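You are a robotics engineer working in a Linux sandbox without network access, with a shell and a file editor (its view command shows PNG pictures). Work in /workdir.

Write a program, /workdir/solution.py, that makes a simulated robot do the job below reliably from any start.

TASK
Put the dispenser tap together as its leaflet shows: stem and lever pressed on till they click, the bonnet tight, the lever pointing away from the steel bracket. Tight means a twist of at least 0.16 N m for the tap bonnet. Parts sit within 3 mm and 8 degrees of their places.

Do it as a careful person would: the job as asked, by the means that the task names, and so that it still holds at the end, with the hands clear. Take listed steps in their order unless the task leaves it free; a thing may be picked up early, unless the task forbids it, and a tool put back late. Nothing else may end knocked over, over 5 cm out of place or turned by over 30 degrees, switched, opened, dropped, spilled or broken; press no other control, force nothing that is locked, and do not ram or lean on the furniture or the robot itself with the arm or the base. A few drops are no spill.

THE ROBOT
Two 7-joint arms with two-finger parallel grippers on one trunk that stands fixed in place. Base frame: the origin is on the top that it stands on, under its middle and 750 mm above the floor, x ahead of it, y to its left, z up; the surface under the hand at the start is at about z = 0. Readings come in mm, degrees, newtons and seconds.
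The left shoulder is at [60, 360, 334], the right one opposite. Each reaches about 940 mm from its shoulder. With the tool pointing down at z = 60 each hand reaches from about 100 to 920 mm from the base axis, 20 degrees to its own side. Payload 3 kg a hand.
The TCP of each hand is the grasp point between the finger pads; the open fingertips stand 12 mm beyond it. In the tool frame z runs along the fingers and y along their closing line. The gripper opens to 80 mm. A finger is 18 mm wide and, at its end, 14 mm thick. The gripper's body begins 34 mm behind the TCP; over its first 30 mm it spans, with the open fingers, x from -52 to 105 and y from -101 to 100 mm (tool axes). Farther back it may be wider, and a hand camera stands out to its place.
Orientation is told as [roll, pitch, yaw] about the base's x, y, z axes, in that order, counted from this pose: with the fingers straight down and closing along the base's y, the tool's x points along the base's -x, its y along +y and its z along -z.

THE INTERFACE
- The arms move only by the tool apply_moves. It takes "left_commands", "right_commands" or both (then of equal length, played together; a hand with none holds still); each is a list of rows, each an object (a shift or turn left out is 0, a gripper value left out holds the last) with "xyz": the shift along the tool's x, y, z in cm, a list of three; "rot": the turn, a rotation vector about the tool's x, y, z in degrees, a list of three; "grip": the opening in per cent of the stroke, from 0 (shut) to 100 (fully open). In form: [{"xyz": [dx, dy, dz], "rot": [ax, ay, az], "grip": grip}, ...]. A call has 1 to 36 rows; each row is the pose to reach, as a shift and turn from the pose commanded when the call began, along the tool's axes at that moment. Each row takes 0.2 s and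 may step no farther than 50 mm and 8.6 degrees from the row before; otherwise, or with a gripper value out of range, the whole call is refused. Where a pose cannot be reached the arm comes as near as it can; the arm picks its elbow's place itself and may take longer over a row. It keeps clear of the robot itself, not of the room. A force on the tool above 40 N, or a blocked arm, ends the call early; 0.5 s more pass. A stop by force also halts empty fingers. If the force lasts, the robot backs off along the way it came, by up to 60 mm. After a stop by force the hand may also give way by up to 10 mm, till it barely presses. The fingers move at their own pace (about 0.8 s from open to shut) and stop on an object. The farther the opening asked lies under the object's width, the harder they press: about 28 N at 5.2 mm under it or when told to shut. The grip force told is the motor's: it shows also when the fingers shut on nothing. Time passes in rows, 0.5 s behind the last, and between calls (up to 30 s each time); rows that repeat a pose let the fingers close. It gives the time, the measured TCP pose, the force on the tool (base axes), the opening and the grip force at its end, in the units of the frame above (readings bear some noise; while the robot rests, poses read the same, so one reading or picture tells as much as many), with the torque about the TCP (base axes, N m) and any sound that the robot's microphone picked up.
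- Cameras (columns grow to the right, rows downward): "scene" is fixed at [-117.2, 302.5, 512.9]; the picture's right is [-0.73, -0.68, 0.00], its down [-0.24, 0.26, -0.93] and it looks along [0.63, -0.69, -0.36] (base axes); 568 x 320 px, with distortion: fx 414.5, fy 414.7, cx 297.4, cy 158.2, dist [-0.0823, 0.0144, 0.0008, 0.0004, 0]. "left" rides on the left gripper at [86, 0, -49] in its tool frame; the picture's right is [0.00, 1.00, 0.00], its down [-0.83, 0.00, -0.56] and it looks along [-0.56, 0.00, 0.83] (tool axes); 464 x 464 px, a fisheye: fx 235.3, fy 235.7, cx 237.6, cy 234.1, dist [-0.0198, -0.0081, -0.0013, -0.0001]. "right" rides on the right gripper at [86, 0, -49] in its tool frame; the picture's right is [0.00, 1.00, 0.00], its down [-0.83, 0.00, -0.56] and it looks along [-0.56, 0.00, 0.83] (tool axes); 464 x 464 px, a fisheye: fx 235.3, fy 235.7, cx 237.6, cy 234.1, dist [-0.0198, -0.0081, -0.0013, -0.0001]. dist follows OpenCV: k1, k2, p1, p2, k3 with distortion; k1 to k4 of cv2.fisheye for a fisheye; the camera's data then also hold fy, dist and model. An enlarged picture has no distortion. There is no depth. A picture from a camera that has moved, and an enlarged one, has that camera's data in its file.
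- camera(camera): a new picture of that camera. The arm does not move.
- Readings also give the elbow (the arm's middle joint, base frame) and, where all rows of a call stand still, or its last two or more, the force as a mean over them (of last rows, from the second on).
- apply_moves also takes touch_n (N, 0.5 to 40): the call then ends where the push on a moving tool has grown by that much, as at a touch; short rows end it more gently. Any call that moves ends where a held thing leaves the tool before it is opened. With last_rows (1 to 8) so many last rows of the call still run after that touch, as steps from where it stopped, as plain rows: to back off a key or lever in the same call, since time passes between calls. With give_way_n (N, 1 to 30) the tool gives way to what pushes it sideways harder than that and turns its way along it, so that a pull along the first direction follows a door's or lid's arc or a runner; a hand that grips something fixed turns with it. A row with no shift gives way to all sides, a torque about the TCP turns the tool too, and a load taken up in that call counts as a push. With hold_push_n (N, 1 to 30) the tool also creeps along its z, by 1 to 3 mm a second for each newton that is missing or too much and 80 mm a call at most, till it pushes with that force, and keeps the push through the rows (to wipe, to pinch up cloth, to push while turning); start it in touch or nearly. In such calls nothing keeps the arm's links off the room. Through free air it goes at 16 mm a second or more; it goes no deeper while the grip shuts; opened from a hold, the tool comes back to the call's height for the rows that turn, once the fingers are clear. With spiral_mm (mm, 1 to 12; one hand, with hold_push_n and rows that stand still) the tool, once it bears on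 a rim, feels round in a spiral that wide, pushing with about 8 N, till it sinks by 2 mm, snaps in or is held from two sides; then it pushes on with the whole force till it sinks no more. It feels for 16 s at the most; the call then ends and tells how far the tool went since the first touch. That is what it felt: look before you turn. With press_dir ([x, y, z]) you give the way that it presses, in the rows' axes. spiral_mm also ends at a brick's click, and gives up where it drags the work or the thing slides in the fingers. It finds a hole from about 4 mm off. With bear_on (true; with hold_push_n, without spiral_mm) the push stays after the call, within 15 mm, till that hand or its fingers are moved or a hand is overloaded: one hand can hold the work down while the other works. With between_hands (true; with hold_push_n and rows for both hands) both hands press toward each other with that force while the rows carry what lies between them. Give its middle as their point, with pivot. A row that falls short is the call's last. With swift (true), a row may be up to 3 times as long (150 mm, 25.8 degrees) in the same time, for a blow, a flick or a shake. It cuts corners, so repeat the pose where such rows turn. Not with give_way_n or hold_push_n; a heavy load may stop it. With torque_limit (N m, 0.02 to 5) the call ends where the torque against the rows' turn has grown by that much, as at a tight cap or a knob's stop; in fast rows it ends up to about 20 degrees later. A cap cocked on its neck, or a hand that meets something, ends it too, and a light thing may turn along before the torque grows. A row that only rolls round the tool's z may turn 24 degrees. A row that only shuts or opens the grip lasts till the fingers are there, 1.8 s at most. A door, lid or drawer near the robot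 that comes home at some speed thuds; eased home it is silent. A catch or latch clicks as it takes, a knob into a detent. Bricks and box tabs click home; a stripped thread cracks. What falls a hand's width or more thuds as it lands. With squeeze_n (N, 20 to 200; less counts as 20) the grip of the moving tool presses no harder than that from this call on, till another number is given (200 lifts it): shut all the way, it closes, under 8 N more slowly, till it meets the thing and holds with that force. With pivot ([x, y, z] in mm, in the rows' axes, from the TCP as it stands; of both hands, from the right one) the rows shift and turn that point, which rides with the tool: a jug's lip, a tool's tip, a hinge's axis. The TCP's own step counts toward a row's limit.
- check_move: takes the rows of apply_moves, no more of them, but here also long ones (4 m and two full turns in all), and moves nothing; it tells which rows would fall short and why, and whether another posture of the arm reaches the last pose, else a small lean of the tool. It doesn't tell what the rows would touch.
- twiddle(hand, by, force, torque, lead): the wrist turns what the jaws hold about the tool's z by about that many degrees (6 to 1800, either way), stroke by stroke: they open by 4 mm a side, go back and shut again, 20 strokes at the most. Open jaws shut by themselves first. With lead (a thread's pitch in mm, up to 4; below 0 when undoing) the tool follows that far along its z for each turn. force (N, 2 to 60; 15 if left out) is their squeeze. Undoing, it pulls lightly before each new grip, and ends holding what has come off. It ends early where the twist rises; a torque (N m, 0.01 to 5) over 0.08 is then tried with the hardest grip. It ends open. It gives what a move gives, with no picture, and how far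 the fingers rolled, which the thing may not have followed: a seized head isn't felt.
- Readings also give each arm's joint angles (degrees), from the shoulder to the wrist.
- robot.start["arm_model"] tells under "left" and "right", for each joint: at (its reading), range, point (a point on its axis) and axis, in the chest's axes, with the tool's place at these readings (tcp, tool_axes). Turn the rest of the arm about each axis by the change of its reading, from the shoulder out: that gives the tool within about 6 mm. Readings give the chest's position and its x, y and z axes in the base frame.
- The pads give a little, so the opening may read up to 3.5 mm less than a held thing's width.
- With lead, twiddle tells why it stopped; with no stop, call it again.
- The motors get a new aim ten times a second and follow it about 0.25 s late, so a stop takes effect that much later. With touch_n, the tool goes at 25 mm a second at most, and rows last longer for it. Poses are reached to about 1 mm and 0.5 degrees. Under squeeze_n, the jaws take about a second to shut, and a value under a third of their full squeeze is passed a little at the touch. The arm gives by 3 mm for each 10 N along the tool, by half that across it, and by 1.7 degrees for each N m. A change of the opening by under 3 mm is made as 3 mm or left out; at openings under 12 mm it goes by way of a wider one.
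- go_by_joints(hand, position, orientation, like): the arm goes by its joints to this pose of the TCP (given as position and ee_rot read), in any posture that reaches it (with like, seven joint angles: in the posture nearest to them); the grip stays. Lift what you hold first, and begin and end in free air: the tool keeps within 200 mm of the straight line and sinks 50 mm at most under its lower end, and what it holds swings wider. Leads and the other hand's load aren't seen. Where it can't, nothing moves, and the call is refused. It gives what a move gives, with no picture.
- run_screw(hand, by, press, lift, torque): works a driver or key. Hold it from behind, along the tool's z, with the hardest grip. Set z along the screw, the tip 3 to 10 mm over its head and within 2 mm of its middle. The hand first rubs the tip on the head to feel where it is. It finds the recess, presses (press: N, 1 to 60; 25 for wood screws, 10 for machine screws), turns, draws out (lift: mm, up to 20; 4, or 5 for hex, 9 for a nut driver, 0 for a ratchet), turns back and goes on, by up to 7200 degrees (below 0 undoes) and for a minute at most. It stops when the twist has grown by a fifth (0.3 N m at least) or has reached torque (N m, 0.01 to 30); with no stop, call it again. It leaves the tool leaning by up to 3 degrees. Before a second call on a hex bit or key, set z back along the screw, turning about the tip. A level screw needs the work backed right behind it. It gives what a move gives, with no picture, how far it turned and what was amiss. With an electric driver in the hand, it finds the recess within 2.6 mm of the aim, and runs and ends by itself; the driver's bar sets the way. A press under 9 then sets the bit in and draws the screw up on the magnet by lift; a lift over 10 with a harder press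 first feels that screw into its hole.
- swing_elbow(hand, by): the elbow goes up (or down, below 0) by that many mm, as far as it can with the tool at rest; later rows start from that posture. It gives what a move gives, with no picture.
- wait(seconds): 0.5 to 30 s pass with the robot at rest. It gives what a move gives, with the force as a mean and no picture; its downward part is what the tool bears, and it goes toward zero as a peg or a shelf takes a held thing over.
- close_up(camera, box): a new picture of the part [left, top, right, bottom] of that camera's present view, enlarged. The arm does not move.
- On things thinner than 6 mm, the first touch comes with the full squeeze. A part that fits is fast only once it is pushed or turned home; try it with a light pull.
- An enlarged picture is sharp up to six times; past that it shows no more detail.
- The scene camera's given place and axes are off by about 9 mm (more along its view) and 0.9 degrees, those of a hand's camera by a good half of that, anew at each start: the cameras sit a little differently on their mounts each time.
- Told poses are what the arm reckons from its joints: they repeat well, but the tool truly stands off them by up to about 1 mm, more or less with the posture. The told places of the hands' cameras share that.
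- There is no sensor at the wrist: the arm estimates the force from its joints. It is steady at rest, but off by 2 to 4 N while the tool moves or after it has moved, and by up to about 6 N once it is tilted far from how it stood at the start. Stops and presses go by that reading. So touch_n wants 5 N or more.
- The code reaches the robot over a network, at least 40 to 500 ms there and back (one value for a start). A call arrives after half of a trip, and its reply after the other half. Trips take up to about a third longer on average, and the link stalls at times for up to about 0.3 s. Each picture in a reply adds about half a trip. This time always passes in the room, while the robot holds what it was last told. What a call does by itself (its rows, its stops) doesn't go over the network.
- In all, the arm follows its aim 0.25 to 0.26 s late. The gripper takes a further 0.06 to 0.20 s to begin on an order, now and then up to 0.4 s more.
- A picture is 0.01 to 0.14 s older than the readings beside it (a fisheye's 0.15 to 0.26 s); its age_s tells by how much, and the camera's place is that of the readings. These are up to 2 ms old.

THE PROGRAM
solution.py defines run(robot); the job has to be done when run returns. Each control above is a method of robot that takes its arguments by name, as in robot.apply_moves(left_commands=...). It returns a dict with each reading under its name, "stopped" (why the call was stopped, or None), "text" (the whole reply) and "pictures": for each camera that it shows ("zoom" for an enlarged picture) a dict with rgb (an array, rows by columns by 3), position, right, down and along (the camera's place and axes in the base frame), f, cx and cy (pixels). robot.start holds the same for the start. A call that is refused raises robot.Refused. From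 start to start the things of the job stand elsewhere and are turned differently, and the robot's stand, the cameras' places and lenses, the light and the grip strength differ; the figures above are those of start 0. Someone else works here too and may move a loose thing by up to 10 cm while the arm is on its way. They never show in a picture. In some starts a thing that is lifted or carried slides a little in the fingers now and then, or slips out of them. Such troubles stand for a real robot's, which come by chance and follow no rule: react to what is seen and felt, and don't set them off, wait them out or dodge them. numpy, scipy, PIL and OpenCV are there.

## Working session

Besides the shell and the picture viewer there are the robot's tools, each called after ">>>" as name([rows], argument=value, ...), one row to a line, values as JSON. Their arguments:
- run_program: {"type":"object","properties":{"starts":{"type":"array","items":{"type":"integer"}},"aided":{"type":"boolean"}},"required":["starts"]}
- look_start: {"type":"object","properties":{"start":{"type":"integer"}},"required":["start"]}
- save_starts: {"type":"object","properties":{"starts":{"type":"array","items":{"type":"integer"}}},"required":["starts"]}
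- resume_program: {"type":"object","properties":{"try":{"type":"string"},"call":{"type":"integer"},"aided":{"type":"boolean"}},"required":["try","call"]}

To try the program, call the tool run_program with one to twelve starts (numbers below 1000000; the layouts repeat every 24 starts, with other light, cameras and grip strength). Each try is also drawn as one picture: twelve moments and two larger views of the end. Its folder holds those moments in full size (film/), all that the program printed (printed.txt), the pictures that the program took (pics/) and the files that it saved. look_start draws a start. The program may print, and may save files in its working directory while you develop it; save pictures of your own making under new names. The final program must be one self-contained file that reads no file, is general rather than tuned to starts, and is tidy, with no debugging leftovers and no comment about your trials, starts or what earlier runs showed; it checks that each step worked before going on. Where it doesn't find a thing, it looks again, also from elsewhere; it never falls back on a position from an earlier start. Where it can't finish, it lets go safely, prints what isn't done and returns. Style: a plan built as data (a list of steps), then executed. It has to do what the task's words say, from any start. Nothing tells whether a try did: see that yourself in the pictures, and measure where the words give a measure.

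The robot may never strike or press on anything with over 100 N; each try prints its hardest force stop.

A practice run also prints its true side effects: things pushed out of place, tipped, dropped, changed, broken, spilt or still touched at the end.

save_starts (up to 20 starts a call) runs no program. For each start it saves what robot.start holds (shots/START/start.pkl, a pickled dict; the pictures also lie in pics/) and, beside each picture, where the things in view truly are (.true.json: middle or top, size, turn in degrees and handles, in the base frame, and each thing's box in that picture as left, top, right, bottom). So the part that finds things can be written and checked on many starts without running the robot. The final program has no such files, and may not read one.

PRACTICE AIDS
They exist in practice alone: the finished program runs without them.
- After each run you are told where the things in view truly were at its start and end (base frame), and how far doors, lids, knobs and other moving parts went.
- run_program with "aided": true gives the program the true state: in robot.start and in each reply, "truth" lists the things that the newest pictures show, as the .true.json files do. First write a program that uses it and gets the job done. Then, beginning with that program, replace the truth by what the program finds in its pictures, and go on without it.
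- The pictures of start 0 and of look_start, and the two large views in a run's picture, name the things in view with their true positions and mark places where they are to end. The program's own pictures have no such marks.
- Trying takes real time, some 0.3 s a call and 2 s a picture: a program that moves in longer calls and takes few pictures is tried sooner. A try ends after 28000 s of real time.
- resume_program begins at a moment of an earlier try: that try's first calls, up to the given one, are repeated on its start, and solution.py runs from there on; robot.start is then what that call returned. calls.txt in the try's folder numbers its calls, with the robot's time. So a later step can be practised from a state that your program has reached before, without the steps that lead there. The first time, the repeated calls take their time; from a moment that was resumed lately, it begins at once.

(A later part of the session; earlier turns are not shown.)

```bash
cd /workdir && cat src/c_vision.py src/h_eye.py
```

```text
# ---------------------------------------------------------------- fitting shapes to pictures

# The hand camera's nominal pose in the tool's frame: x right, y down, z along the view.
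MOUNT = pose((86, 0, -49), Rotation.from_matrix([[0, -0.82645, -0.563], [1, 0, 0], [0, -0.563, 0.82645]]).as_matrix())


class View:
    """A picture of the hand's camera, with the pose of the tool and the opening of its fingers."""

    def __init__(self, picture, tool, opening, mount):
        self.picture, self.rgb, self.tool, self.opening = picture, picture["rgb"], tool, opening
        self.f, self.centre = picture["f"], np.array([picture["cx"], picture["cy"]])
        self.fisheye = picture["dist"] if picture.get("model") == "fisheye" else None
        self.blockers = [(hand_shape(opening), tool)]
        self.set_mount(mount)
        smooth = cv2.GaussianBlur(self.rgb.astype(np.float32), (0, 0), 1.2)
        self.slopes = [cv2.Sobel(smooth, cv2.CV_32F, *d) / 8 for d in ((1, 0), (0, 1))]
        lit = smooth.max(2) > 3
        self.grain = max(float(np.percentile(np.linalg.norm(self.slopes[0], axis=2)[lit], 40)), 0.15)

    def set_mount(self, mount):
        self.camera = self.tool @ mount
        self.eye = self.camera[:3, 3]

    def project(self, points):
        v = (np.asarray(points, float) - self.eye) @ self.camera[:3, :3]
        if self.fisheye is None:
            return self.centre + self.f * v[..., :2] / np.maximum(v[..., 2:], 1e-3)
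        t = np.arctan2(np.linalg.norm(v[..., :2], axis=-1, keepdims=True), v[..., 2:])
        t = t * (1 + sum(k * t ** (2 * i + 2) for i, k in enumerate(self.fisheye)))
        return self.centre + self.f * t * unit(v[..., :2])

    def frames(self, points, border=4):
        pixels = self.project(points)
        inside = ((pixels > border) & (pixels < np.array(self.rgb.shape[1::-1]) - 1 - border)).all(-1)
        return inside & ((points - self.eye) @ self.camera[:3, 2] > 0.48 * np.linalg.norm(points - self.eye, axis=-1))

    def shows(self, points):
        shown = self.frames(points)
        for shape, frame in self.blockers:
            back = inverse(frame)
            shown[shown] = ~shape.hides(carry(back, self.eye), carry(back, points[shown]))
        return shown

    def scale(self, point):
        """Pixels to the millimetre at that point."""
        return self.f / np.linalg.norm(point - self.eye)

    def trace(self, points, along):
        """Pixels and unit normals of edges that pass through the points."""
        pixels = self.project(points)
        step = (self.project(points + 0.1 * along) - pixels) * 10
        return pixels, unit(step) @ np.array([[0.0, 1], [-1, 0]]), np.linalg.norm(step, axis=-1)

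    def edge_strength(self, pixels, normals, offsets):
        """How strongly an edge shows across each normal at each offset, in units of the grain."""
        tangents = normals @ np.array([[0.0, 1], [-1, 0]])
        line = pixels[:, None] + offsets[:, None] * normals[:, None]
        gx, gy = (sum(sample(slope, line + k * tangents[:, None]) for k in (-2.5, 0, 2.5)) / 3
                  for slope in self.slopes)
        across, lengthwise = (np.linalg.norm(gx * d[:, :1, None] + gy * d[:, 1:, None], axis=-1)
                              for d in (normals, tangents))
        return np.maximum(across - lengthwise, 0) / self.grain

    def nearest_edges(self, pixels, normals, reach):
        """The offset of the likeliest edge along each normal, and how clear it is (0 to 1)."""
        offsets = np.arange(-np.ceil(reach) - 1, np.ceil(reach) + 1.5)
        strength = self.edge_strength(pixels, normals, offsets)
        before, here, after = strength[:, :-2], strength[:, 1:-1], strength[:, 2:]
        clear = clearness(here) * (here >= np.maximum(before, after))
        rank = clear * here ** 0.25 * np.exp(-0.5 * (offsets[1:-1] / reach) ** 2)
        best = np.arange(len(pixels)), rank.argmax(1)
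        bend = np.maximum(2 * here[best] - before[best] - after[best], 1e-6)
        between = np.clip((after[best] - before[best]) / (2 * bend), -0.5, 0.5)
        return offsets[1:-1][best[1]] + between, clear[best]


def sample(image, pixels):
    pixels = np.ascontiguousarray(pixels, np.float32)
    return cv2.remap(image, pixels, None, cv2.INTER_LINEAR, borderMode=cv2.BORDER_REPLICATE)


def clearness(strength):
    return np.clip((strength - 0.8) / 2.2, 0, 1)


def adjust(sightings, frames, stiffness, reaches, anchors):
    """Moves poses till the edges of models lie on those in pictures; gives them and the share that fits.

    A sighting is a view, a model and a function that gives the model's pose from the poses sought.
    stiffness holds the poses to their anchors. reaches are the distances searched in turn.
    """
    def stepped(step):
        return [nudged(frame, part) for frame, part in zip(frames, step.reshape(-1, 6))]

    support, count = 0.0, 6 * len(frames)
    for reach in reaches:
        trials = [stepped(0.01 * e) for e in np.eye(count)]
        slopes, gaps, weights, widths, total, fitting = [], [], [], [], 1e-9, 0.0
        for view, model, place in sightings:
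            frame = place(*frames)
            own, along, length = model.seen(view, frame)
            if len(own) < 4:
                continue
            points = carry(frame, own)
            scale = view.scale(points.mean(0))
            pixels, normals, stretch = view.trace(points, along @ frame[:3, :3].T)
            offset, clear = view.nearest_edges(pixels, normals, max(reach * scale, 2))
            pull = ((view.project(points + 0.1 * np.eye(3)[:, None]) - pixels) * normals).sum(2).T * 10 / scale
            length = length * stretch / scale
            slopes.append(np.stack([((carry(place(*t), own) - points) * pull).sum(1) * 100 for t in trials], 1))
            gaps.append(offset / scale)
            weights.append(length * clear * min(scale, 3.5) ** 2 / 25)
            widths.append(np.full(len(points), max(0.4 * reach, 0.8 / scale)))
            total += length.sum()
            fitting += (length * clear * (abs(offset) < max(1.2, 0.3 * scale))).sum()
        support = fitting / max(total, 30 * len(sightings))
        if not slopes:
            break
        slopes, gaps, weights, widths = map(np.concatenate, (slopes, gaps, weights, widths))
        drift = np.concatenate([difference(anchor, frame) for anchor, frame in zip(anchors, frames)])
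        step, damping = np.zeros(count), np.diag(np.resize([0.1] * 3 + [0.005] * 3, count))
        for _ in range(4):
            trust = 4 * weights / (1 + ((gaps - slopes @ step) / widths) ** 2)
            step = np.linalg.solve((slopes.T * trust) @ slopes + stiffness + damping,
                                   slopes.T @ (trust * gaps) - stiffness @ drift)
        frames = stepped(step)
    return frames, support


def fit(model, views, frame, stiffness, reaches, pivot=np.zeros(3)):
    """Fits one model's pose, held at a point of its own, to the views; gives it and the share of its edges that fits."""
    start, back = frame @ pose(pivot), pose(-pivot)
    frames, support = adjust([(view, model, lambda f: f @ back) for view in views], [start], stiffness, reaches, [start])
    return frames[0] @ back, support


def springs(*spreads):
    """Stiffness that lets a pose stray by about so many mm (three) and degrees (three)."""
    return np.diag(1 / np.square(spreads))


def edge_cells(view, size):
    """For eight directions, whether an edge shows in or next to each cell of that many pixels."""
    gx, gy = view.slopes
    directions = np.arange(8) * np.pi / 8
    slopes = [np.linalg.norm(gx * np.cos(a) + gy * np.sin(a), axis=2) for a in directions]
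    width = int(size) | 1
    cells = []
    for k in range(8):
        found = clearness((slopes[k] - 1.5 * slopes[(k + 4) % 8]) / view.grain)
        found = cv2.dilate(cv2.blur(found, (3, 3)), np.ones((width, width), np.uint8))
        found = cv2.resize(found, None, fx=1 / size, fy=1 / size, interpolation=cv2.INTER_AREA)
        cells.append(np.pad(0.5 * found + 0.5 * cv2.dilate(found, np.ones((3, 3), np.uint8)), 1))
    return np.array(cells)


def search(model, views, frames, shifts, step, keep):
    """Tries each pose at each shift against the views' edges; gives the few best poses."""
    centre = np.mean([f[:3, 3] for f in frames], axis=0) + shifts.mean(0)
    sizes = [max(step * v.scale(centre), 1.0) for v in views]
    maps = [edge_cells(v, s) for v, s in zip(views, sizes)]
    best = []
    for frame in frames:
        frame, score = shifted(frame, shifts.mean(0)), np.zeros(len(shifts))
        for view, size, cells in zip(views, sizes, maps):
            points, along, length = model.seen(view, frame)
            if len(points) < 4:
                continue
            pixels, normals, stretch = view.trace(carry(frame, points), along @ frame[:3, :3].T)
            length = np.cumsum(length * stretch) / view.scale(centre)
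            some = np.searchsorted(length, (np.arange(90) + 0.5) * length[-1] / 90)
            direction = np.round(np.arctan2(normals[some, 1], normals[some, 0]) * 8 / np.pi).astype(int) % 8
            moved = view.project(frame[:3, 3] + shifts - shifts.mean(0)) - view.project(frame[:3, 3])
            at = np.clip(((pixels[some] + moved[:, None] + 0.5) / size + 1).astype(int), 0, cells.shape[1] - 1)
            score += (cells[direction, at[..., 1], at[..., 0]].mean(1) - 0.45) * length[-1]
        best.append((score.max(), shifted(frame, shifts[score.argmax()] - shifts.mean(0))))
    return [frame for _, frame in sorted(best, key=lambda b: -b[0])[:keep]]


def grid(span, step, heights=(0,)):
    side = np.arange(-span, span + step / 2, step)
    return box(side, side, heights)


# ---------------------------------------------------------------- the hand's camera

class Pads:
    """The edges of the finger pads that the camera sees, as a model in the tool's frame."""

    LINES = np.array([((6.73, 2.04, 11.05), (7.2, 8.54, 10.84)), ((-8.82, 1.01, -5.55), (-8.71, 7.01, -5.75)),
                      ((8.89, 9.48, -5), (8.77, 9.49, 8)), ((7.51, 8.05, -6.11), (-7.5, 8.08, -6.11)),
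                      ((-8.71, 0.06, -5.5), (-8.6, 0, -1.01))])

    def seen(self, view, frame):
        runs = (self.LINES[:, 1] - self.LINES[:, 0]).repeat(10, axis=0)
        points = np.linspace(self.LINES[:, 0], self.LINES[:, 1], 10, axis=1).reshape(-1, 3) + Y * view.opening / 2
        points, runs = (np.vstack([a, a * (1, -1, 1)]) for a in (points, runs))
        shown = view.frames(carry(frame, points))
        return points[shown], unit(runs[shown]), np.linalg.norm(runs[shown], axis=1) / 9


def aimed(place, target, yaw):
    """The tool's pose that has the camera at the place, looking at the target, its picture's foot toward yaw."""
    along = unit(np.subtract(target, place))
    right = unit(np.cross(heading(yaw), along))
    return pose(place, np.c_[right, np.cross(along, right), along]) @ inverse(MOUNT)


class Eye:
    """Takes pictures with the right hand's camera and keeps the estimate of how it is mounted."""

    def __init__(self, robot, arm):
        self.robot, self.arm, self.mount = robot, arm, MOUNT
        self.lens = View(robot.start["pictures"]["right"], np.eye(4), 80, np.eye(4))

    def view(self, picture):
        axes = np.c_[picture["right"], picture["down"], picture["along"]] @ MOUNT[:3, :3].T
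        tool = pose(self.arm.tool[:3, 3], Rotation.from_matrix(axes).as_matrix())
        return View(picture, tool, self.arm.opening, self.mount)

    def wide(self):
        return self.view(self.robot.camera(camera="right")["pictures"]["right"])

    def patch(self, middle, half):
        """An enlarged picture of a square of sight lines, given by their slopes to the camera's axis."""
        corners = box(middle[0] + half * np.array([-1, 1]), middle[1] + half * np.array([-1, 1]), [1])
        u, v = self.lens.project(corners).T.reshape(2, 2, 2)
        last = len(self.lens.rgb) - 1
        left, top = np.clip([u[0].max(), v[:, 0].max()], 0, last - 24)
        right, bottom = np.clip([u[1].min(), v[:, 1].min()], [left + 24, top + 24], last)
        reply = self.robot.close_up(camera="right", box=[int(round(a)) for a in (left, top, right, bottom)])
        return self.view(reply["pictures"]["zoom"])

    def close(self, points, border):
        """An enlarged picture of the points, with a border of so many mm."""
        points = carry(inverse(self.arm.tool @ self.mount), points)
        depth = np.maximum(points[:, 2:], 20)
        slopes = np.clip(points[:, :2] / depth, -1.3, 1.3)
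        low, high = (slopes - border / depth).min(0), (slopes + border / depth).max(0)
        return self.patch((low + high) / 2, max((high - low).max() / 2, 0.17))

    def place_by_pads(self, views):
        """Finds where the camera sits from pictures of the fingers; gives the share of their edges that fits."""
        local = [View(view.picture, np.eye(4), view.opening, MOUNT) for view in views]
        sight = unit(-MOUNT[:3, 3])
        sideways = grid(9, 0.9) @ np.array([Y, np.cross(sight, Y), sight])
        found = search(Pads(), local, [pose(sight * d) for d in range(-21, 22, 2)], sideways, 0.9, 4)
        frame, support = max((fit(Pads(), local, f, springs(20, 20, 20, 0.01, 0.01, 0.01), [2, 1.2, 0.8, 0.5, 0.4])
                              for f in found), key=lambda result: result[1])
        self.mount = inverse(frame) @ MOUNT
        return support
```

```bash
cd /workdir && cat src/i_survey.py
```

```text
# ---------------------------------------------------------------- surveying the table

# Where the camera stands, what it looks at, and how it is turned.
STATIONS = ((((290, -240, 400), (330, -340, 0), 25), ((270, -350, 400), (330, -440, 0), -20),
             ((450, -380, 400), (340, -400, 0), 0)),
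            (((370, -170, 400), (330, -240, 0), 10), ((240, -300, 410), (340, -330, 0), 0),
             ((380, -375, 400), (330, -460, 0), -8)))
TILES, TILE_HALF = list(itertools.product((-0.62, 0, 0.62), (-0.35, 0.27))), 0.36
# Maps of the table have one cell to the millimetre, rows along x and columns along y.
MAP_CORNER, MAP_SIZE = np.array([60, -820]), (600, 860)


def map_points(height, step=1):
    x, y = np.meshgrid(*[c + np.arange(0, n, step) for c, n in zip(MAP_CORNER, MAP_SIZE)], indexing="ij")
    return np.dstack([x, y, np.full(x.shape, height)]).astype(float)


def enlarged(coarse):
    """A map of every fifth cell, drawn out to all cells."""
    cells = (map_points(0)[..., 1::-1] - MAP_CORNER[::-1]) / 5
    return sample(coarse.astype(np.float32), cells)


def cell_of(points):
    return np.round(np.asarray(points)[..., :2] - MAP_CORNER).astype(int)


class Station:
    """The pictures from one standpoint, and the map of the table that they give.

    colours are logarithms, zero for the table's middle tone.
    """

    def __init__(self, wide, tiles):
        self.wide, self.tiles = wide, tiles
        points = map_points(0, 5)
        pixels = wide.project(points)
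        coarse = sample(wide.rgb, pixels) + 1.0
        total, weight = sample(wide.rgb, enlarged(pixels)).astype(np.float32) / 10, np.full(MAP_SIZE, 0.1, np.float32)
        for tile in tiles:
            pixels, inside = tile.project(points), tile.frames(points)
            if inside.sum() > 100:
                gain = np.median(coarse[inside] / (sample(tile.rgb, pixels)[inside] + 1.0), axis=0)
                pixels = enlarged(np.clip(pixels, -500, 1000))
                share = np.clip(np.minimum(pixels, len(tile.rgb) - 1 - pixels).min(2), 0, 40)
                total += sample(tile.rgb, pixels) * (share[..., None] * gain).astype(np.float32)
                weight += share
        shown = wide.shows(points.reshape(-1, 3)).reshape(points.shape[:2])
        self.shown = enlarged(ndimage.binary_erosion(shown, iterations=3, border_value=1)) > 0.99
        sharp = np.log(total / weight[..., None] + 8)
        self.colours = cv2.GaussianBlur(sharp, (0, 0), 1)
        self.texture = np.clip(abs((sharp - self.colours).mean(2)) / 0.06 - 0.3, 0, 1)
        self.colours -= np.median(self.colours[self.shown & (weight > 1)], axis=0)
        slope = np.linalg.norm([cv2.Sobel(self.colours, cv2.CV_32F, *d) / 8 for d in ((1, 0), (0, 1))], axis=(0, 3))
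        self.edges = np.clip(slope / 0.04 - 0.5, 0, 1)
        self.open = self.shown.copy()

    def shadow(self, points, height=0.0):
        """Where the points show on the map of the level at that height."""
        eye = self.wide.eye
        return eye + (points - eye) * (eye[2] - height) / np.maximum(eye[2] - points[:, 2:], 30)

    def cover(self, clouds, frame, border):
        """The cells of the map that convex solids hide."""
        mask = np.zeros(MAP_SIZE, np.uint8)
        for cloud in clouds:
            cells = cell_of(self.shadow(carry(frame, cloud)))[:, ::-1]
            cv2.fillConvexPoly(mask, cv2.convexHull(cells.astype(np.int32)), 1)
        return cv2.dilate(mask, cv2.getStructuringElement(cv2.MORPH_ELLIPSE, (2 * border + 1,) * 2)) > 0

    def block(self, clouds, frame, border):
        self.open &= ~self.cover(clouds, frame, border)

    def mute(self, model, frame):
        """Weakens a known thing's edges in the map."""
        mask = np.zeros(MAP_SIZE, np.uint8)
        for row, column in cell_of(self.shadow(carry(frame, model.seen(self.wide, frame)[0]))):
            cv2.circle(mask, (int(column), int(row)), 3, 1, -1)
        self.texture[mask > 0] *= 0.5

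    def cue(self, part):
        """Where the map has the look of the part."""
        red, green, blue = np.moveaxis(self.colours, 2, 0)
        if part is CUP:
            return red - green > 0.4
        if part is LEVER:
            return blue - red > 0.6
        if part is STEM:
            around = cv2.morphologyEx(green, cv2.MORPH_CLOSE, np.ones((25, 25), np.uint8))
            return np.clip((around - green) / 0.4 - 0.5, 0, 1) * (abs(red - blue) < 0.3) * cv2.blur(self.edges, (9, 9))
        if part is BONNET:
            around = cv2.morphologyEx(blue, cv2.MORPH_OPEN, np.ones((51, 51), np.uint8))
            return np.clip((blue - around) / 0.3 - 0.5, 0, 1) * (abs(red - blue) < 0.3) * (cv2.blur(self.edges, (15, 15)) > 0.1)
        return self.texture

    def tiles_of(self, points):
        return [tile for tile in self.tiles if tile.frames(points).any()]

    def best_tile(self, point):
        return min(self.tiles, key=lambda tile: abs(tile.project(point) - len(tile.rgb) / 2).max())


def blend(maps, masks):
    """The mean of one map from each station, over those that see a cell; what only one sees counts half."""
    return (np.array(maps) * masks).sum(0) / np.maximum(np.sum(masks, axis=0), 2)


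def best_line(evidence, slopes, length):
    """The best stretch of that length nearly along the map's rows: mean evidence, middle cell, slope."""
    rows, columns = evidence.shape
    best = []
    for slope in slopes:
        shear = np.array([[1, 0, 0], [slope, 1, -slope * columns / 2]])
        sheared = cv2.warpAffine(evidence.astype(np.float32), shear, (columns, rows),
                                 flags=cv2.INTER_LINEAR | cv2.WARP_INVERSE_MAP)
        means = cv2.blur(sheared, (length, 1), borderType=cv2.BORDER_CONSTANT)
        row, column = np.unravel_index(means.argmax(), means.shape)
        best.append((means.max(), np.array([row + slope * (column - columns / 2), column]), slope))
    return max(best, key=lambda line: line[0])


def find_wall(stations):
    """The pose of the wall on the right: origin on its foot, y into the room."""
    def dark_line(station):
        grey = cv2.GaussianBlur(station.colours.mean(2), (0, 0), sigmaX=1, sigmaY=4)
        return np.clip((np.roll(grey, 6, 1) + np.roll(grey, -6, 1) - 2 * grey) / 0.12, 0, 1)

    evidence = blend([dark_line(s) for s in stations], [s.shown for s in stations])[:, :int(SHOULDER[1] - 100 - MAP_CORNER[1])]
    strength, cell, slope = best_line(evidence.T, np.arange(-0.2, 0.2, 0.005), 400)
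    if strength < 0.35:
        raise Failed("the wall's foot is not to be seen")
    return pose([*(cell[::-1] + MAP_CORNER), 0], turn(Z * np.degrees(np.arctan(slope))))


def find_leaflet(stations):
    """The pose of the leaflet that stands behind the work."""
    def brightening(station):
        grey = cv2.GaussianBlur(station.colours[..., 0], (0, 0), sigmaX=4, sigmaY=1)
        return np.clip((np.roll(grey, -2, 0) - np.maximum(np.roll(grey, 2, 0), np.roll(grey, 5, 0))) / 0.12, 0, 1)

    evidence = blend([brightening(s) for s in stations], [s.shown for s in stations])
    evidence[:300] = 0
    strength, cell, slope = best_line(evidence, np.arange(-0.5, 0.5, 0.008), 420)
    if strength < 0.25:
        raise Failed("the leaflet's foot is not to be seen")
    frame = pose([*(cell + MAP_CORNER), 0], turn(-Z * np.degrees(np.arctan(slope))))
    views = [s.wide for s in stations]
    frame, = search(LEAFLET, views, [frame], np.outer(np.arange(-40, 41, 2), frame[:3, 1]), 2.5, 1)
    return fit(LEAFLET, views, frame, springs(2, 10, 0.1, 0.1, 0.1, 0.5), [6, 4, 3])[0]


def last(result):
    return result[-1]


def peaks(cue, count, apart, least):
    """Places on the table where a map is highest."""
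    cue, found = cue.copy(), []
    while len(found) < count and cue.max() > least:
        cell = np.unravel_index(cue.argmax(), cue.shape)
        found.append(np.r_[cell + MAP_CORNER, 0.0])
        cv2.circle(cue, (int(cell[1]), int(cell[0])), apart, 0, -1)
    return found


def wood_patches(stations):
    """The corners of a rectangle round each wooden thing."""
    warmth = blend([s.colours[..., :2].mean(2) - s.colours[..., 2] > 0.25 for s in stations], [s.shown for s in stations])
    wood = cv2.morphologyEx((warmth > 0.45).astype(np.uint8), cv2.MORPH_OPEN, np.ones((9, 9), np.uint8))
    outlines = cv2.findContours(wood, cv2.RETR_EXTERNAL, cv2.CHAIN_APPROX_SIMPLE)[0]
    return [np.c_[cv2.boxPoints(cv2.minAreaRect(o))[:, ::-1] + MAP_CORNER, np.zeros(4)]
            for o in outlines if cv2.contourArea(o) > 2500]


def fit_board(stations, corners):
    """The pose of the parts board in a wooden patch, and the share of its edges that fits."""
    long = max(corners[1] - corners[0], corners[2] - corners[1], key=np.linalg.norm)
    views = [tile for s in stations for tile in s.tiles_of(np.vstack([corners, corners.mean(0)]))]
    guesses = [pose(corners.mean(0), turn(Z * (yaw_of(long) + by))) for by in (-6, 0, 6)]
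    stiffness = springs(9, 9, 2, 0.5, 0.5, 5)
    frame, _ = fit(BOARD, views, search(BOARD, views, guesses, grid(24, 3), 3, 1)[0], stiffness, [6, 4, 2])
    return max((fit(BOARD, views, spun(frame, side), stiffness, [2, 1.5, 1]) for side in (0, 180)), key=last)


def find_tap(stations, patches):
    """The pose of the tap's body on its bracket, and the pictures that show it."""
    woods = [np.vstack([corners, corners + 25 * Z]) for corners in patches]
    busy = blend([s.edges for s in stations], [s.open & ~s.cover(woods, np.eye(4), 10) for s in stations])
    busy = cv2.GaussianBlur(busy, (0, 0), 18)
    for place in peaks(busy, 4, 60, 0.02):
        views = [s.best_tile(place + 30 * Z) for s in stations]
        guesses = search(TAP, views, [pose(place, turn(Z * yaw)) for yaw in range(0, 360, 10)], grid(42, 3), 3, 3)
        frame, support = max((fit(TAP, views, g, springs(9, 9, 3, 0.3, 0.3, 9), [5, 3, 2, 1.5, 1]) for g in guesses), key=last)
        if support > 0.3:
            return frame, [tile for s in stations for tile in s.tiles_of(carry(frame, TAP.points))]
    raise Failed("the tap's body is not to be seen")


def calibrate(mount, tap, tap_views, pad_views):
    """Refines the camera's mount and the tap's pose together, from pictures of the tap and of the fingers."""
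    def through(view, thing):
        return view.camera @ inverse(view.tool @ thing[0]) @ thing[1]

    sightings = [(v, TAP, lambda m, t, v=v: through(v, (m, t))) for v in tap_views]
    sightings += [(v, Pads(), lambda m, t, v=v: through(v, (m, v.tool))) for v in pad_views]
    (mount, tap), _ = adjust(sightings, [mount, tap], springs(9, 9, 9, 0.7, 0.7, 0.7, 9, 9, 0.3, 0.05, 0.05, 3),
                                   [3, 2, 1.5, 1, 1, 0.7, 0.5], [mount, pose(tap[:3, 3] * (1, 1, 0), turn(Z * yaw_of(tap[:3, 0])))])
    return mount, tap


def fit_part(part, views, guess, reach, tilt):
    """Fits a lying part, letting its slant change by about tilt degrees, and its height if there are several views."""
    stiffness = springs(9, 9, max(tilt / 3, 0.15) if len(views) > 1 else 0.1, tilt, tilt, 30)
    return fit(part.shape, views, guess, stiffness, [reach, 2, 1.3, 1, 0.7, 0.7], part.middle)


def or_leaning(part, views, frame, support):
    """The fit of a part at rest, or, where that is poor, the fit of a leaning one if it is clearly better."""
    if support > part.sure:
        return frame, support
    leaning_frame, leaning_support = fit_part(part, views, fit_part(part, views, frame, 4, 30)[0], 2, 30)
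    return max((frame, support), (leaning_frame, leaning_support - 0.08), key=last)


def locate_resting(part, views, place, levels, up):
    """The likeliest pose of a part that lies near the place with that side up, and how well it fits."""
    guesses = [frame for level in levels for frame in part.resting(up, range(0, 360, 12), (*place[:2], level))]
    guesses = search(part.shape, views, guesses, grid(15, 1.5), 1.5, 4)
    return or_leaning(part, views, *max((fit_part(part, views, g, 3, 0.2) for g in guesses), key=last))


def locate_any(part, views, place, levels):
    """The same for a part that has fallen over or leans on something."""
    heights = np.arange(0, levels[-1] - levels[0] + 8, 3.5)
    slants = [np.eye(3)] if part.round else [turn(Z * roll) for roll in range(0, 360, 20)]
    guesses = [part.lying(turn(Z * yaw) @ turn(Y * tilt) @ slant, (*place[:2], levels[0]))
               for tilt in range(0, 181, 18) for slant in slants
               for yaw in np.linspace(0, 360, int(20 * np.sin(np.radians(tilt))) + 1, endpoint=False)]
    guesses = search(part.shape, views, guesses, grid(12.5, 2.5, heights), 2.5, 90)
    guesses = search(part.shape, views, guesses, grid(2.4, 1.2, (-2.4, -1.2, 0, 1.2, 2.4)), 1.2, 10)
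    frame, support = max((fit_part(part, views, g, 5, 15) for g in guesses), key=last)
    found = [locate_resting(part, views, place, levels, up) for up in part.rests]
    return max([found[0], (frame, support - 0.08)] + [(f, s - 0.04) for f, s in found[1:]], key=last)


def fit_held(part, view, guess, grip, lifted):
    """The pose of a part between the fingers, and how well it fits.

    One picture tells little of distance. So, if it has moved at all, a lifted part is taken to have slid downward,
    and one that was just gripped along the table or upward; either may have swivelled.
    """
    closing = view.tool[:3, 1]
    point, down = carry(guess, grip.point), unit(closing * closing[2] - Z)
    sight, shape = unit(point - view.eye), part.squeezed(closing @ guess[:3, :3], view.opening)

    def attempt(start, way):
        swivel = np.linalg.norm(difference(guess, start)[3:])
        moved = np.linalg.norm(carry(start, grip.point) - point) + swivel / 3
        outer = np.kron(np.eye(2), np.c_[np.cross(closing, way), closing, way])
        stiffness = outer @ springs(0.5 + moved / 4, 1, 3, part.sway, part.sway, part.sway) @ outer.T
        stiffness[:3, :3] += np.outer(sight, sight) / (0.35 + moved / 4) ** 2
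        frame, support = fit(shape, [view], start, stiffness, [2, 1.3, 1, 0.7, 0.5, 0.5], grip.point)
        return part.unspun(frame, guess), support - 0.03 * (moved > 0.1) - moved / 100 - 0.012 * (swivel > 1) / part.sway

    ways = [down] if lifted else [down, np.cross(closing, down)]
    swivels = [turn(by * closing) for by in range(-36, 37, 3) if lifted or abs(by) < 10]
    swivels += [turn(by * Z) for by in range(-16, 17, 4) if not lifted and not part.round]
    starts = [(guess, np.cross(closing, sight))]
    for way, (frames, keep) in itertools.product(ways, (([guess], 1), ([pivoted(guess, point, axes) for axes in swivels], 4))):
        starts += [(start, way) for start in search(shape, [view], frames, np.outer(np.arange(-8, 12, 0.5), way), 0.6, keep)]
    return max(itertools.starmap(attempt, starts), key=last)


def redness(view, points):
    """How much redder the points show than the picture as a whole."""
    colours = np.log(view.rgb.astype(np.float32) + 8)
    red = colours[..., 0] - colours[..., 1]
    return np.median(sample(red, view.project(points[view.shows(points)])[None])) - np.median(red)


def fit_in_tap(part, views, tap):
    """The pose of a part that should sit in the tap, or None if it does not show there.

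    The cup's edges are dim in the bore, so it is known by its colour.
    """
    if part is CUP and redness(views[-1], carry(shifted(tap, CUP.seat * Z), lathe((6.5, 20), (8.5, 20)))) < 0.25:
        return None
    heights = np.arange(part.seat - 1, part.landing + 1.1, 0.5)
    guess, = search(part.shape, views, [spun(tap, 180)], np.outer(heights, Z), 0.7, 1)
    straight, support = fit(part.shape, views, guess, springs(0.3, 0.3, 3, 1, 1, 10), [1.5, 1, 0.7, 0.5, 0.5], part.middle)
    if support > 0.66:
        return straight
    middle = carry(guess, part.middle)
    starts = [pivoted(guess, middle, turn(by * heading(yaw))) for by in (0, 9, 18, 28) for yaw in range(0, 360, 45)]
    starts += [spun(guess, by) for by in range(10, 360, 10) if not part.round]
    starts = search(part.shape, views, starts, grid(4.5, 1.5, np.arange(0, part.brink - part.seat, 1.5)), 1.5, 4)
    askew, askew_support = max((fit(part.shape, views, s, springs(2, 2, 5, 9, 9, 20), [2, 1.3, 1, 0.7, 0.5], part.middle)
                                for s in starts), key=last)
    if askew_support > max(0.63, support + 0.12):
        return askew
    return straight if support > (0.2 if part is CUP else 0.48) else None


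class World:
    """What stands on the table: the obstacles, the poses of the loose parts and the heights of those in the tap."""

    def __init__(self):
        self.tap, self.board, self.fixed, self.places, self.seated = None, None, [], {}, {}

    def read_room(self, stations):
        """Finds the wall and the leaflet, behind which all counts as wall too; gives the wooden patches before them."""
        wall, leaflet = find_wall(stations), find_leaflet(stations)
        self.fixed = [Solid([box((-400, 1400), (-1400, 900), (-200, 0))]),
                      Solid([box((-900, 900), (-300, 0), (0, 1500))], wall, 1.5),
                      Solid([LEAFLET_BULK], leaflet, 3), Solid([TRUNK]),
                      Solid([box((carry(leaflet, LEAFLET_BULK)[:, 0].max(), 1400), (-1400, 900), (0, 1500))])]
        for station in stations:
            station.block([LEAFLET_BULK], leaflet, 8)
            station.block([box((-900, 900), (-900, 0), [0])], wall, 5)
            station.block([lathe((90, 0), (75, 250)) + SHOULDER * (1, 1, 0), TRUNK], np.eye(4), 12)
        return wood_patches(stations)

    def read(self, stations):
        """Finds all that can have moved."""
        boards = [(None, 0.35)]
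        for corners in self.read_room(stations):
            if corners[:, 1].min() < self.tap[1, 3] + 60:
                boards.append(fit_board(stations, corners))
                continue
            x, y, _ = corners.min(0)
            other_kit = [box((x, 900), (y, 900), (0, 140)), box((x - 40, 900), (y + 110, 900), (0, 280))]
            self.fixed.append(Solid(other_kit, margin=5))
            for station in stations:
                station.block(other_kit[:1], np.eye(4), 10)
        self.board = max(boards, key=last)[0]
        if self.board is not None:
            self.fixed.append(Solid([BOARD.clouds[0], *PEGS], self.board, 0.5))
        self.read_parts(stations)

    def levels(self, place):
        """The heights that a part near that place may lie on."""
        if self.board is None:
            return [0.0]
        outside = (abs(carry(inverse(self.board), place)) - BOARD.points.max(0))[:2].max()
        return [level for level, possible in ((0.0, outside > -22), (BOARD_TOP, outside < 22)) if possible]

    def parts(self, but=None):
        frames = {**self.places, **{part: self.in_tap(height) for part, height in self.seated.items()}}
        return [(part, frame) for part, frame in frames.items() if part is not but]

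    def blockers(self, but=None):
        things = [(TAP, self.tap), (BOARD, self.board)] + [(part.shape, frame) for part, frame in self.parts(but)]
        return [(shape, frame) for shape, frame in things if frame is not None]

    def solids(self, but=None):
        tap = [] if self.tap is None else [Solid(TAP_BULK, self.tap, 1.5)]
        return self.fixed + tap + [Solid(part.bulk, frame, 1) for part, frame in self.parts(but)]

    def in_tap(self, height):
        """A part's pose on the tap's axis; its x, the lever's paddle, points away from the bracket."""
        return spun(shifted(self.tap, height * Z), 180)

    def read_parts(self, stations):
        """Finds as many of the loose parts as it can, the most striking first."""
        self.places = {}
        for station in stations:
            station.block(TAP_BULK[:4], self.tap, 3)
            station.mute(TAP, self.tap)
            for part, frame in self.parts():
                station.block(part.bulk, frame, 4)
            if self.board is not None:
                station.mute(BOARD, self.board)
        for part in (LEVER, CUP, STEM, BONNET, SPRING):
            frame = None if part in self.seated else self.find(part, stations)
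            if frame is not None:
                self.places[part] = frame
                for station in stations:
                    station.block(part.bulk, frame, 4)

    def find(self, part, stations):
        cue = blend([s.cue(part) for s in stations], [s.open for s in stations])
        cue = cv2.GaussianBlur(cue, (0, 0), part.radius / 2)
        eye = np.mean([s.wide.eye for s in stations], axis=0)
        places = [place + (eye - place) * (np.mean(self.levels(place)) + 9) / eye[2]
                  for place in peaks(cue, 4, int(part.radius) + 8, max(0.6 * cue.max(), 0.05))]
        for usual, least in ((True, part.sure), (False, part.sure - 0.15)):
            for place in places:
                views = [s.best_tile(place) for s in stations]
                for view in views:
                    view.blockers[1:] = self.blockers()
                frame, support = (locate_resting(part, views, place, self.levels(place), part.rests[0]) if usual
                                  else locate_any(part, views, place, self.levels(place)))
                if support > least:
                    return frame
        return None
```

```bash
cd /workdir && cat src/k_hand.py src/l_job.py
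```

```text
# ---------------------------------------------------------------- looking, picking and placing

LEFT_PARKING = (500, 250, 400)
# Anything may lie on the table, so the hand travels above this.
CLUTTER = Solid([box((-400, 1400), (-1400, 900), (-200, 28))])
# Where to try for a hole that was missed: along the camera's line of sight, and across it.
HOPS = ((0, 0), (1.5, 0), (-1.5, 0), (3, 0), (-3, 0), (0.8, 1.4), (-0.8, -1.4), (0.8, -1.4), (-0.8, 1.4))
TOUCH, PRESS_HELD, PRESS_ON_TOP = 4.5, 24, 28
THREAD_PITCH, STROKE, TIGHT = 1.5, 120, 0.16


class Worker:
    """The right arm with its camera, its picture of the table and what it holds."""

    def __init__(self, robot):
        self.robot, self.arm, self.world = robot, Arm(robot), World()
        self.eye = Eye(robot, self.arm)
        self.part, self.grip, self.taken_upright, self.reach = None, None, None, None
        self.spoilt, self.clicked, self.maybe_in_tap = [], set(), set()
        self.stations, self.tap_sightings, self.chance = itertools.cycle(STATIONS), 0, np.random.default_rng(0)

    # -- getting about

    def planner(self, part):
        return Planner(self.world, part, self.arm.joints, self.spoilt)

    def held(self):
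        """The pose of the part in the hand."""
        return self.arm.tool @ inverse(self.grip.tool)

    def check_hold(self):
        part, grip = self.part, self.grip
        if part is None:
            return
        low, high = (3, 80) if grip.rough else (max(grip.width - 4.5 - (part.soft or 0), 3), grip.width + 2.5)
        if self.arm.squeeze < 1 or not low < self.arm.opening < high:
            self.part = None
            raise Failed(f"the {part.name} is not in the fingers")

    def rise(self):
        """Takes the hand back up the way that it came down."""
        reach, self.reach = self.reach, None
        for _ in range(0 if reach is None else 3):
            left = reach.hover - reach.height_of(self.arm.tool)
            if left > 4:
                self.arm.move(nudged(self.arm.tool, reach.way * left), 6)

    def travel(self, joints, opening=None):
        """Takes the arm to a posture by a way that is clear."""
        self.rise()
        self.check_hold()
        if opening is not None:
            self.arm.open(opening)
        load = np.zeros((0, 3)) if self.part is None else carry(inverse(self.grip.tool), self.part.skin)
        for goal in route(self.world.solids() + [CLUTTER], self.arm.joints, joints, self.arm.opening, load, self.chance):
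            start = self.arm.joints
            for posture in np.linspace(start, goal, int(abs(goal - start).max() / 45) + 2)[1:]:
                self.arm.take_posture(posture)
        self.check_hold()

    def come_over(self, reach):
        """Brings the hand to where the reach begins; a reach that it cannot get to stays spoilt."""
        if reach is None:
            raise Failed("the hand has no room to work there")
        self.spoilt.append(reach.goal)
        self.travel(reach.joints, reach.opening if self.part is None else None)
        self.arm.move(reach.above(reach.hover))
        self.reach = reach
        self.spoilt.pop()

    def let_go(self):
        self.arm.open(max(self.reach.opening, self.arm.opening + 6))
        self.part = None
        self.rise()

    def park_left_hand(self):
        reply = self.robot.wait(seconds=0.5)
        way = tool_axes(*reply["left_ee_rot"])[2] * (LEFT_PARKING[2] - reply["left_position"][2]) / 10
        self.robot.apply_moves(left_commands=[{"xyz": (way * share).tolist()} for share in np.linspace(0.125, 1, 8)])
        reply = self.robot.go_by_joints(hand="left", position=list(LEFT_PARKING), orientation=[0, 0, 0])
        if np.linalg.norm(np.subtract(reply["left_position"], LEFT_PARKING)) > 30:
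            raise Failed("the left hand did not get there")

    # -- looking

    def stand_at(self, station):
        found = postures(aimed(*station))
        found = found[(abs(found[:, 0]) < 90) & (abs(found[:, 2]) < 90)]
        joints = found[abs(link_frames(found)[:, 3, 1, 3] - SHOULDER[1] - 20).argmin()]
        self.travel(joints) if self.world.fixed else self.arm.take_posture(joints)

    def pictures_from(self, station):
        self.stand_at(station)
        return self.eye.wide(), [self.eye.patch(middle, TILE_HALF) for middle in TILES]

    def pads_view(self):
        side = self.arm.opening / 2 + 10
        return self.eye.close(carry(self.arm.tool, box((-9, 9), (-side, side), (-6, 12))), 6)

    def first_survey(self):
        """Finds the tap and, with its help, the true seat of the camera; then all else."""
        pads, pictures = [], []
        for opening in (30, 80):
            self.arm.open(opening)
            pads.append(self.pads_view())
        for station in next(self.stations):
            pictures.append(self.pictures_from(station))
            pads.append(self.pads_view())
        views = pads + [view for wide, tiles in pictures for view in [wide, *tiles]]
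        if self.eye.place_by_pads(pads) < 0.35:
            raise Failed("the fingers do not show as they should")
        for view in views:
            view.set_mount(self.eye.mount)
        stations = [Station(*p) for p in pictures]
        tap, tap_views = find_tap(stations, self.world.read_room(stations))
        self.eye.mount, self.world.tap = calibrate(self.eye.mount, tap, tap_views, pads)
        for view in views:
            view.set_mount(self.eye.mount)
        self.world.read([Station(*p) for p in pictures])

    def seek(self, part):
        """Surveys the table anew, from one set of standpoints after another, till the part's place is known."""
        for stations in STATIONS:
            if part not in self.world.places:
                self.rise()
                self.arm.open(80)
                self.world.read([Station(*self.pictures_from(station)) for station in stations])
        if part not in self.world.places:
            self.maybe_in_tap.add(part)
            raise Failed(f"the {part.name} is not to be seen")

    def view_of(self, points, border, but):
        view = self.eye.close(points, border)
        view.blockers += self.world.blockers(but)
        return view

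    def look_closely(self, part):
        """Corrects a lying part's pose by a close picture, unless it is hidden; forgets the pose if it is not there."""
        frame = self.world.places.pop(part)
        middle, points = carry(frame, part.middle), carry(frame, part.skin)
        view = self.view_of(points, 14, part)
        if view.shows(points).mean() > 0.4:
            guesses = [pivoted(frame, middle, turn(by * Z)) for by in (0, -8, 8, -16, 16)]
            guesses = [frame] + search(part.shape, [view], guesses, grid(8, 1), 1, 2)
            found, support = or_leaning(part, [view], *max((fit_part(part, [view], g, 2, 0.3) for g in guesses), key=last))
            if support < 0.48:
                raise Failed(f"the {part.name} is not where it was")
            frame = part.unspun(found, frame)
        self.world.places[part] = frame

    def look_at_held(self, lifted=True):
        """Measures how the part sits in the fingers; gives how far that is from what was thought, and the picture."""
        part, tool, before = self.part, self.arm.tool, self.held()
        points = carry(before, part.skin)
        if np.linalg.norm(before[:2, 3] - self.world.tap[:2, 3]) < 15 and before[2, 3] < part.brink + 12:
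            points = np.vstack([points, carry(self.world.tap, lathe((14, 55), (14, RIM)))])
        view = self.view_of(points, 10, part)
        frame, support = fit_held(part, view, before, self.grip, lifted)
        frame = frame if support > part.sure - 0.25 else before
        self.grip = self.grip.like(inverse(frame) @ tool)
        view.blockers = [view.blockers[0], (part.shape, frame)]
        return abs(difference(before, frame) / (1, 1, 1, 2, 2, 2)).max(), view

    def tap_in(self, view):
        """The tap's pose as this close picture has it; the mean of all such becomes the pose to go by."""
        world = self.world
        view.blockers += [(part.shape, frame) for part, frame in world.parts()]
        frame, support = fit(TAP, [view], world.tap, springs(1, 1, 0.3, 0.02, 0.02, 0.1), [2.5, 2, 1.3, 1, 0.7, 0.5])
        if support < 0.3:
            return world.tap
        self.tap_sightings += 1
        world.tap = shifted(world.tap, (frame - world.tap)[:3, 3] / (self.tap_sightings + 0.5))
        return frame

    def look_in_tap(self, part):
        """The part's height in the tap, or None if it is not seen to sit straight there from either of two sides."""
        world, tap, views = self.world, self.world.tap, []
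        world.places.pop(part, None)
        self.maybe_in_tap.add(part)
        planner = Planner(world, part, self.arm.joints, [])
        for _ in range(2):
            world.seated[part] = part.landing
            try:
                self.come_over(planner.from_above(max(part.brink, part.landing + part.top) + 4, 50)[1])
                planner.spoilt += [spun(self.reach.goal, by) for by in range(-60, 61, 15)]
                view = self.eye.close(carry(tap, lathe((16, 55), (16, 100), (16 if part.round else 42, 100))), 6)
                view.set_mount(inverse(view.tool) @ tap @ inverse(self.tap_in(view)) @ view.camera)
            finally:
                del world.seated[part]
            view.blockers[1:] = [(BORE, tap)] + [(other.shape, frame) for other, frame in world.parts()]
            views.append(view)
            frame = fit_in_tap(part, views, tap)
            if frame is not None:
                off = difference(part.unspun(spun(tap, 180), frame), frame)
                if max(abs(off[:2])) < 2.5 and off[2] < part.landing + 2 and max(abs(off[3:])) < 6:
                    world.seated[part] = off[2]
                    return off[2]
        self.maybe_in_tap.discard(part)
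        if frame is not None:
            world.places[part] = frame
        return None

    # -- handling the parts

    def pick_up(self, part):
        """Comes down on the part, following it by close pictures, grips it and lifts it."""
        arm, world = self.arm, self.world
        self.seek(part)
        plan = self.planner(part).best_pick(world.places[part])[1]
        if plan is None:
            del world.places[part]
            raise Failed(f"the hand has no room round the {part.name}")
        planned, grip, reach = plan
        world.places[part], goal = planned, reach.goal
        self.come_over(reach)
        for lower in (False, True):
            if lower:
                arm.move(reach.above(22))
            self.look_closely(part)
            middle, change = carry(planned, part.middle), difference(planned, world.places[part])
            shift = carry(world.places[part], part.middle) - middle
            if np.linalg.norm(shift) > 4 or np.linalg.norm(change[3:]) > 9:
                return
            reach.goal = shifted(pivoted(goal, middle, turn(Z * change[5])), shift)
        frame = world.places.pop(part)
        self.spoilt.append(reach.goal)
        if not arm.approach(reach.goal) and reach.height_of(arm.tool) > 2.5:
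            raise Failed(f"a finger met something beside the {part.name}")
        arm.open(0 if part.soft is None else grip.width - part.soft)
        point, closing = carry(frame, grip.point), arm.tool[:3, 1]
        frame = pivoted(frame, point, swing((frame @ grip.tool)[:3, 1], closing))
        frame = shifted(frame, closing * ((arm.tool[:3, 3] - point) @ closing))
        self.part, self.grip, self.taken_upright = part, grip.like(inverse(frame) @ arm.tool), arm.tool[2, :3]
        try:
            self.check_hold()
        except Failed:
            arm.open(reach.opening)
            raise
        self.look_at_held(lifted=False)
        self.rise()
        self.check_hold()
        self.spoilt.pop()

    def lay_down(self, plan):
        """Sets the held part down as planned or, with no plan, in a roomy place as it was taken."""
        part = self.part
        plan = plan or self.planner(part).putting_back(self.grip, self.taken_upright)[1]
        self.come_over(plan)
        self.look_at_held()
        self.arm.move(plan.above(22))
        lowest = carry(plan.goal @ inverse(self.grip.tool), part.skin)[:, 2].min()
        self.arm.approach(shifted(plan.goal, Z * max(0.5 - lowest, -1)))
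        self.check_hold()
        self.world.places[part] = settled(part, self.held())
        self.let_go()

    def bring(self, part):
        """Brings the part over the tap in a grip that lets it go in, laying it down to grip it anew where need be."""
        for _ in range(12):
            if self.part is None:
                self.pick_up(part)
                continue
            planner = self.planner(part)
            cost, reach = planner.fitting(self.grip)
            other_cost, other = NOTHING if cost < FAIR + REGRIP else planner.setting_down(self.grip)
            if reach is None or other_cost < cost:
                self.lay_down(other)
                continue
            self.come_over(reach)
            if self.look_at_held()[0] < 2:
                return
        raise Failed(f"no good grip on the {part.name} came about")

    def feel_in(self, part):
        """Lowers the held part into the tap, trying round about if it comes down beside its hole."""
        arm, world = self.arm, self.world

        def tool_for(height, place):
            return part.unspun(pose(place + height * Z, world.in_tap(0)[:3, :3]), self.held()) @ self.grip.tool

        lift = (self.reach.goal @ inverse(self.grip.tool))[2, 3] - part.landing
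        lift = min(lift + 1.5, part.fall) if lift > 0.5 else 0
        for along, across in HOPS:
            arm.move(tool_for(part.brink + 14, world.tap[:3, 3]), 6)
            arm.move(tool_for(part.brink + 9, world.tap[:3, 3]))
            self.check_hold()
            moved, view = self.look_at_held()
            if moved > 4:
                raise Failed(f"the {part.name} has slid in the fingers")
            sight = unit((self.held()[:3, 3] - view.eye) * (1, 1, 0))
            place = self.tap_in(view)[:3, 3] * (1, 1, 0) + along * sight + across * np.cross(Z, sight)
            arm.approach(tool_for(part.brink + 1.5, place), (0.6, 1))
            arm.sink(self.held()[2, 3] - part.landing - lift, TOUCH, 1.5)
            self.check_hold()
            if self.held()[2, 3] < part.entered:
                return
            arm.move(shifted(arm.tool, Z * (part.brink + 5 - self.held()[2, 3])), 4)
        raise Failed(f"the {part.name} does not go in")

    def press(self, part, force, depth):
        """Pushes down till the part clicks, and a little more; gives the push that was reached."""
        clicks = self.arm.clicks
        push = self.arm.sink(depth, force, 0.8)
        if self.arm.clicks > clicks:
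            self.clicked.add(part)
            self.arm.move(shifted(self.arm.aim, -0.5 * Z))
        self.arm.relax()
        return push

    def put_in(self, part):
        if self.part is None and part in self.maybe_in_tap and self.look_in_tap(part) is not None:
            return
        self.bring(part)
        self.maybe_in_tap.add(part)
        clicks = self.arm.clicks
        self.feel_in(part)
        if self.arm.clicks > clicks:
            self.clicked.add(part)
        elif part.clicks:
            self.press(part, PRESS_HELD, 6)
        else:
            self.arm.relax()
        if part.clicks and part not in self.clicked:
            self.look_at_held()
            if self.held()[2, 3] > part.landing + 3 or angle(self.held()[:3, 2], Z) > 7:
                raise Failed(f"the {part.name} does not go down into its place")
        self.let_go()
        if self.look_in_tap(part) is None:
            raise Failed(f"the {part.name} does not sit in the tap")

    def press_home(self, part):
        """Presses on top of the part with a fingertip, if it has not clicked in the grip."""
        if part in self.clicked:
            return
        if part not in self.world.seated:
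            self.put_in(part)
            return self.press_home(part)
        top = part.landing + part.top
        reach = self.planner(part).from_above(top, 0, 7.5)[1]
        self.come_over(reach)
        self.arm.open(0)
        self.arm.approach(reach.above(4))
        push = self.press(part, PRESS_ON_TOP, 9)
        height = self.look_in_tap(part)
        if height is None or part not in self.clicked and (push < PRESS_ON_TOP or height > part.seat + 1):
            raise Failed(f"the {part.name} did not click")

    def roll(self, degrees, lead, **options):
        """Rolls the hand about its axis, following a thread of that pitch; gives how far it got."""
        start = self.arm.tool
        goal = spun(shifted(self.arm.aim, -Z * lead * degrees / 360), degrees)
        self.arm.move(goal, turn_step=12 if lead else 20, **options)
        return -difference(start, self.arm.tool)[5]

    def twist(self):
        """Turns on in small steps; gives the mean twist that the fingers bear."""
        twists = []
        for _ in range(8):
            self.roll(3, 0)
            twists.append(self.arm.torque[2])
        return np.mean(twists[2:])

    def screw_down(self, part):
        """Turns the part, stroke by stroke, till the fingers slip on it at a twist that counts as tight."""
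        arm, world = self.arm, self.world
        if part not in world.seated:
            self.put_in(part)
        height = world.seated[part]
        self.come_over(self.planner(part).turning(height + 3, 46, STROKE)[1])
        start = self.reach.goal
        arm.move(self.reach.above(20))
        if not arm.approach(start):
            raise Failed(f"a finger met something beside the {part.name}")
        for _ in range(16):
            arm.open(0)
            if abs(arm.opening - 35.5) > 2.5:
                arm.open(self.reach.opening)
                raise Failed(f"the {part.name} is not in the fingers")
            began, turned, twist = arm.tool[:3, 3], 0, 0
            while turned < STROKE - 30 and twist < TIGHT + 0.02:
                turned += max(self.roll(STROKE - 20 - turned, THREAD_PITCH, torque_limit=0.2), 5)
                if arm.stopped or height < part.seat + 0.5:
                    twist, turned = self.twist(), turned + 24
            height = max(height - turned * THREAD_PITCH / 360, part.seat)
            start = pose((*(began + arm.tool[:3, 3])[:2] / 2, height + 15), start[:3, :3])
            arm.open(self.reach.opening)
            if twist > TIGHT + 0.02:
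                height = self.look_in_tap(part)
                if height is None or height > part.seat + 1.5:
                    raise Failed(f"the {part.name} is stiff but not down")
                return
            arm.move(start, turn_step=20)
        self.look_in_tap(part)
        raise Failed(f"the {part.name} does not get tight")

    def withdraw(self):
        """Lays down what is still held and takes the hand up and away."""
        if self.part is not None:
            self.lay_down(None)
        self.stand_at(STATIONS[0][0])


# ---------------------------------------------------------------- the job

PLAN = (
    ("move the left hand out of the way", Worker.park_left_hand),
    ("find the tap and its parts", Worker.first_survey),
    ("put the seal cup into the body", Worker.put_in, CUP),
    ("put the stem into the seal cup", Worker.put_in, STEM),
    ("press the stem till it clicks", Worker.press_home, STEM),
    ("put the spring over the stem", Worker.put_in, SPRING),
    ("put the bonnet on the body", Worker.put_in, BONNET),
    ("screw the bonnet tight", Worker.screw_down, BONNET),
    ("put the lever on the stem, pointing away from the bracket", Worker.put_in, LEVER),
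    ("press the lever till it clicks", Worker.press_home, LEVER),
)
LAST_STEP = ("take the hand away", Worker.withdraw)
ATTEMPTS = 10


def carry_out(worker, aim, action, *things):
    """Tries a step till it works or the attempts are spent; tells which."""
    for _ in range(ATTEMPTS):
        try:
            action(worker, *things)
            return True
        except (Failed, worker.robot.Refused) as trouble:
            print(f"While trying to {aim}: {trouble}")
    return False


def run(robot):
    worker = Worker(robot)
    left = list(itertools.dropwhile(lambda step: carry_out(worker, *step), PLAN))
    if not carry_out(worker, *LAST_STEP):
        left.append(LAST_STEP)
    print("Not done: " + "; ".join(step[0] for step in left) if left else "The tap is assembled.")
```

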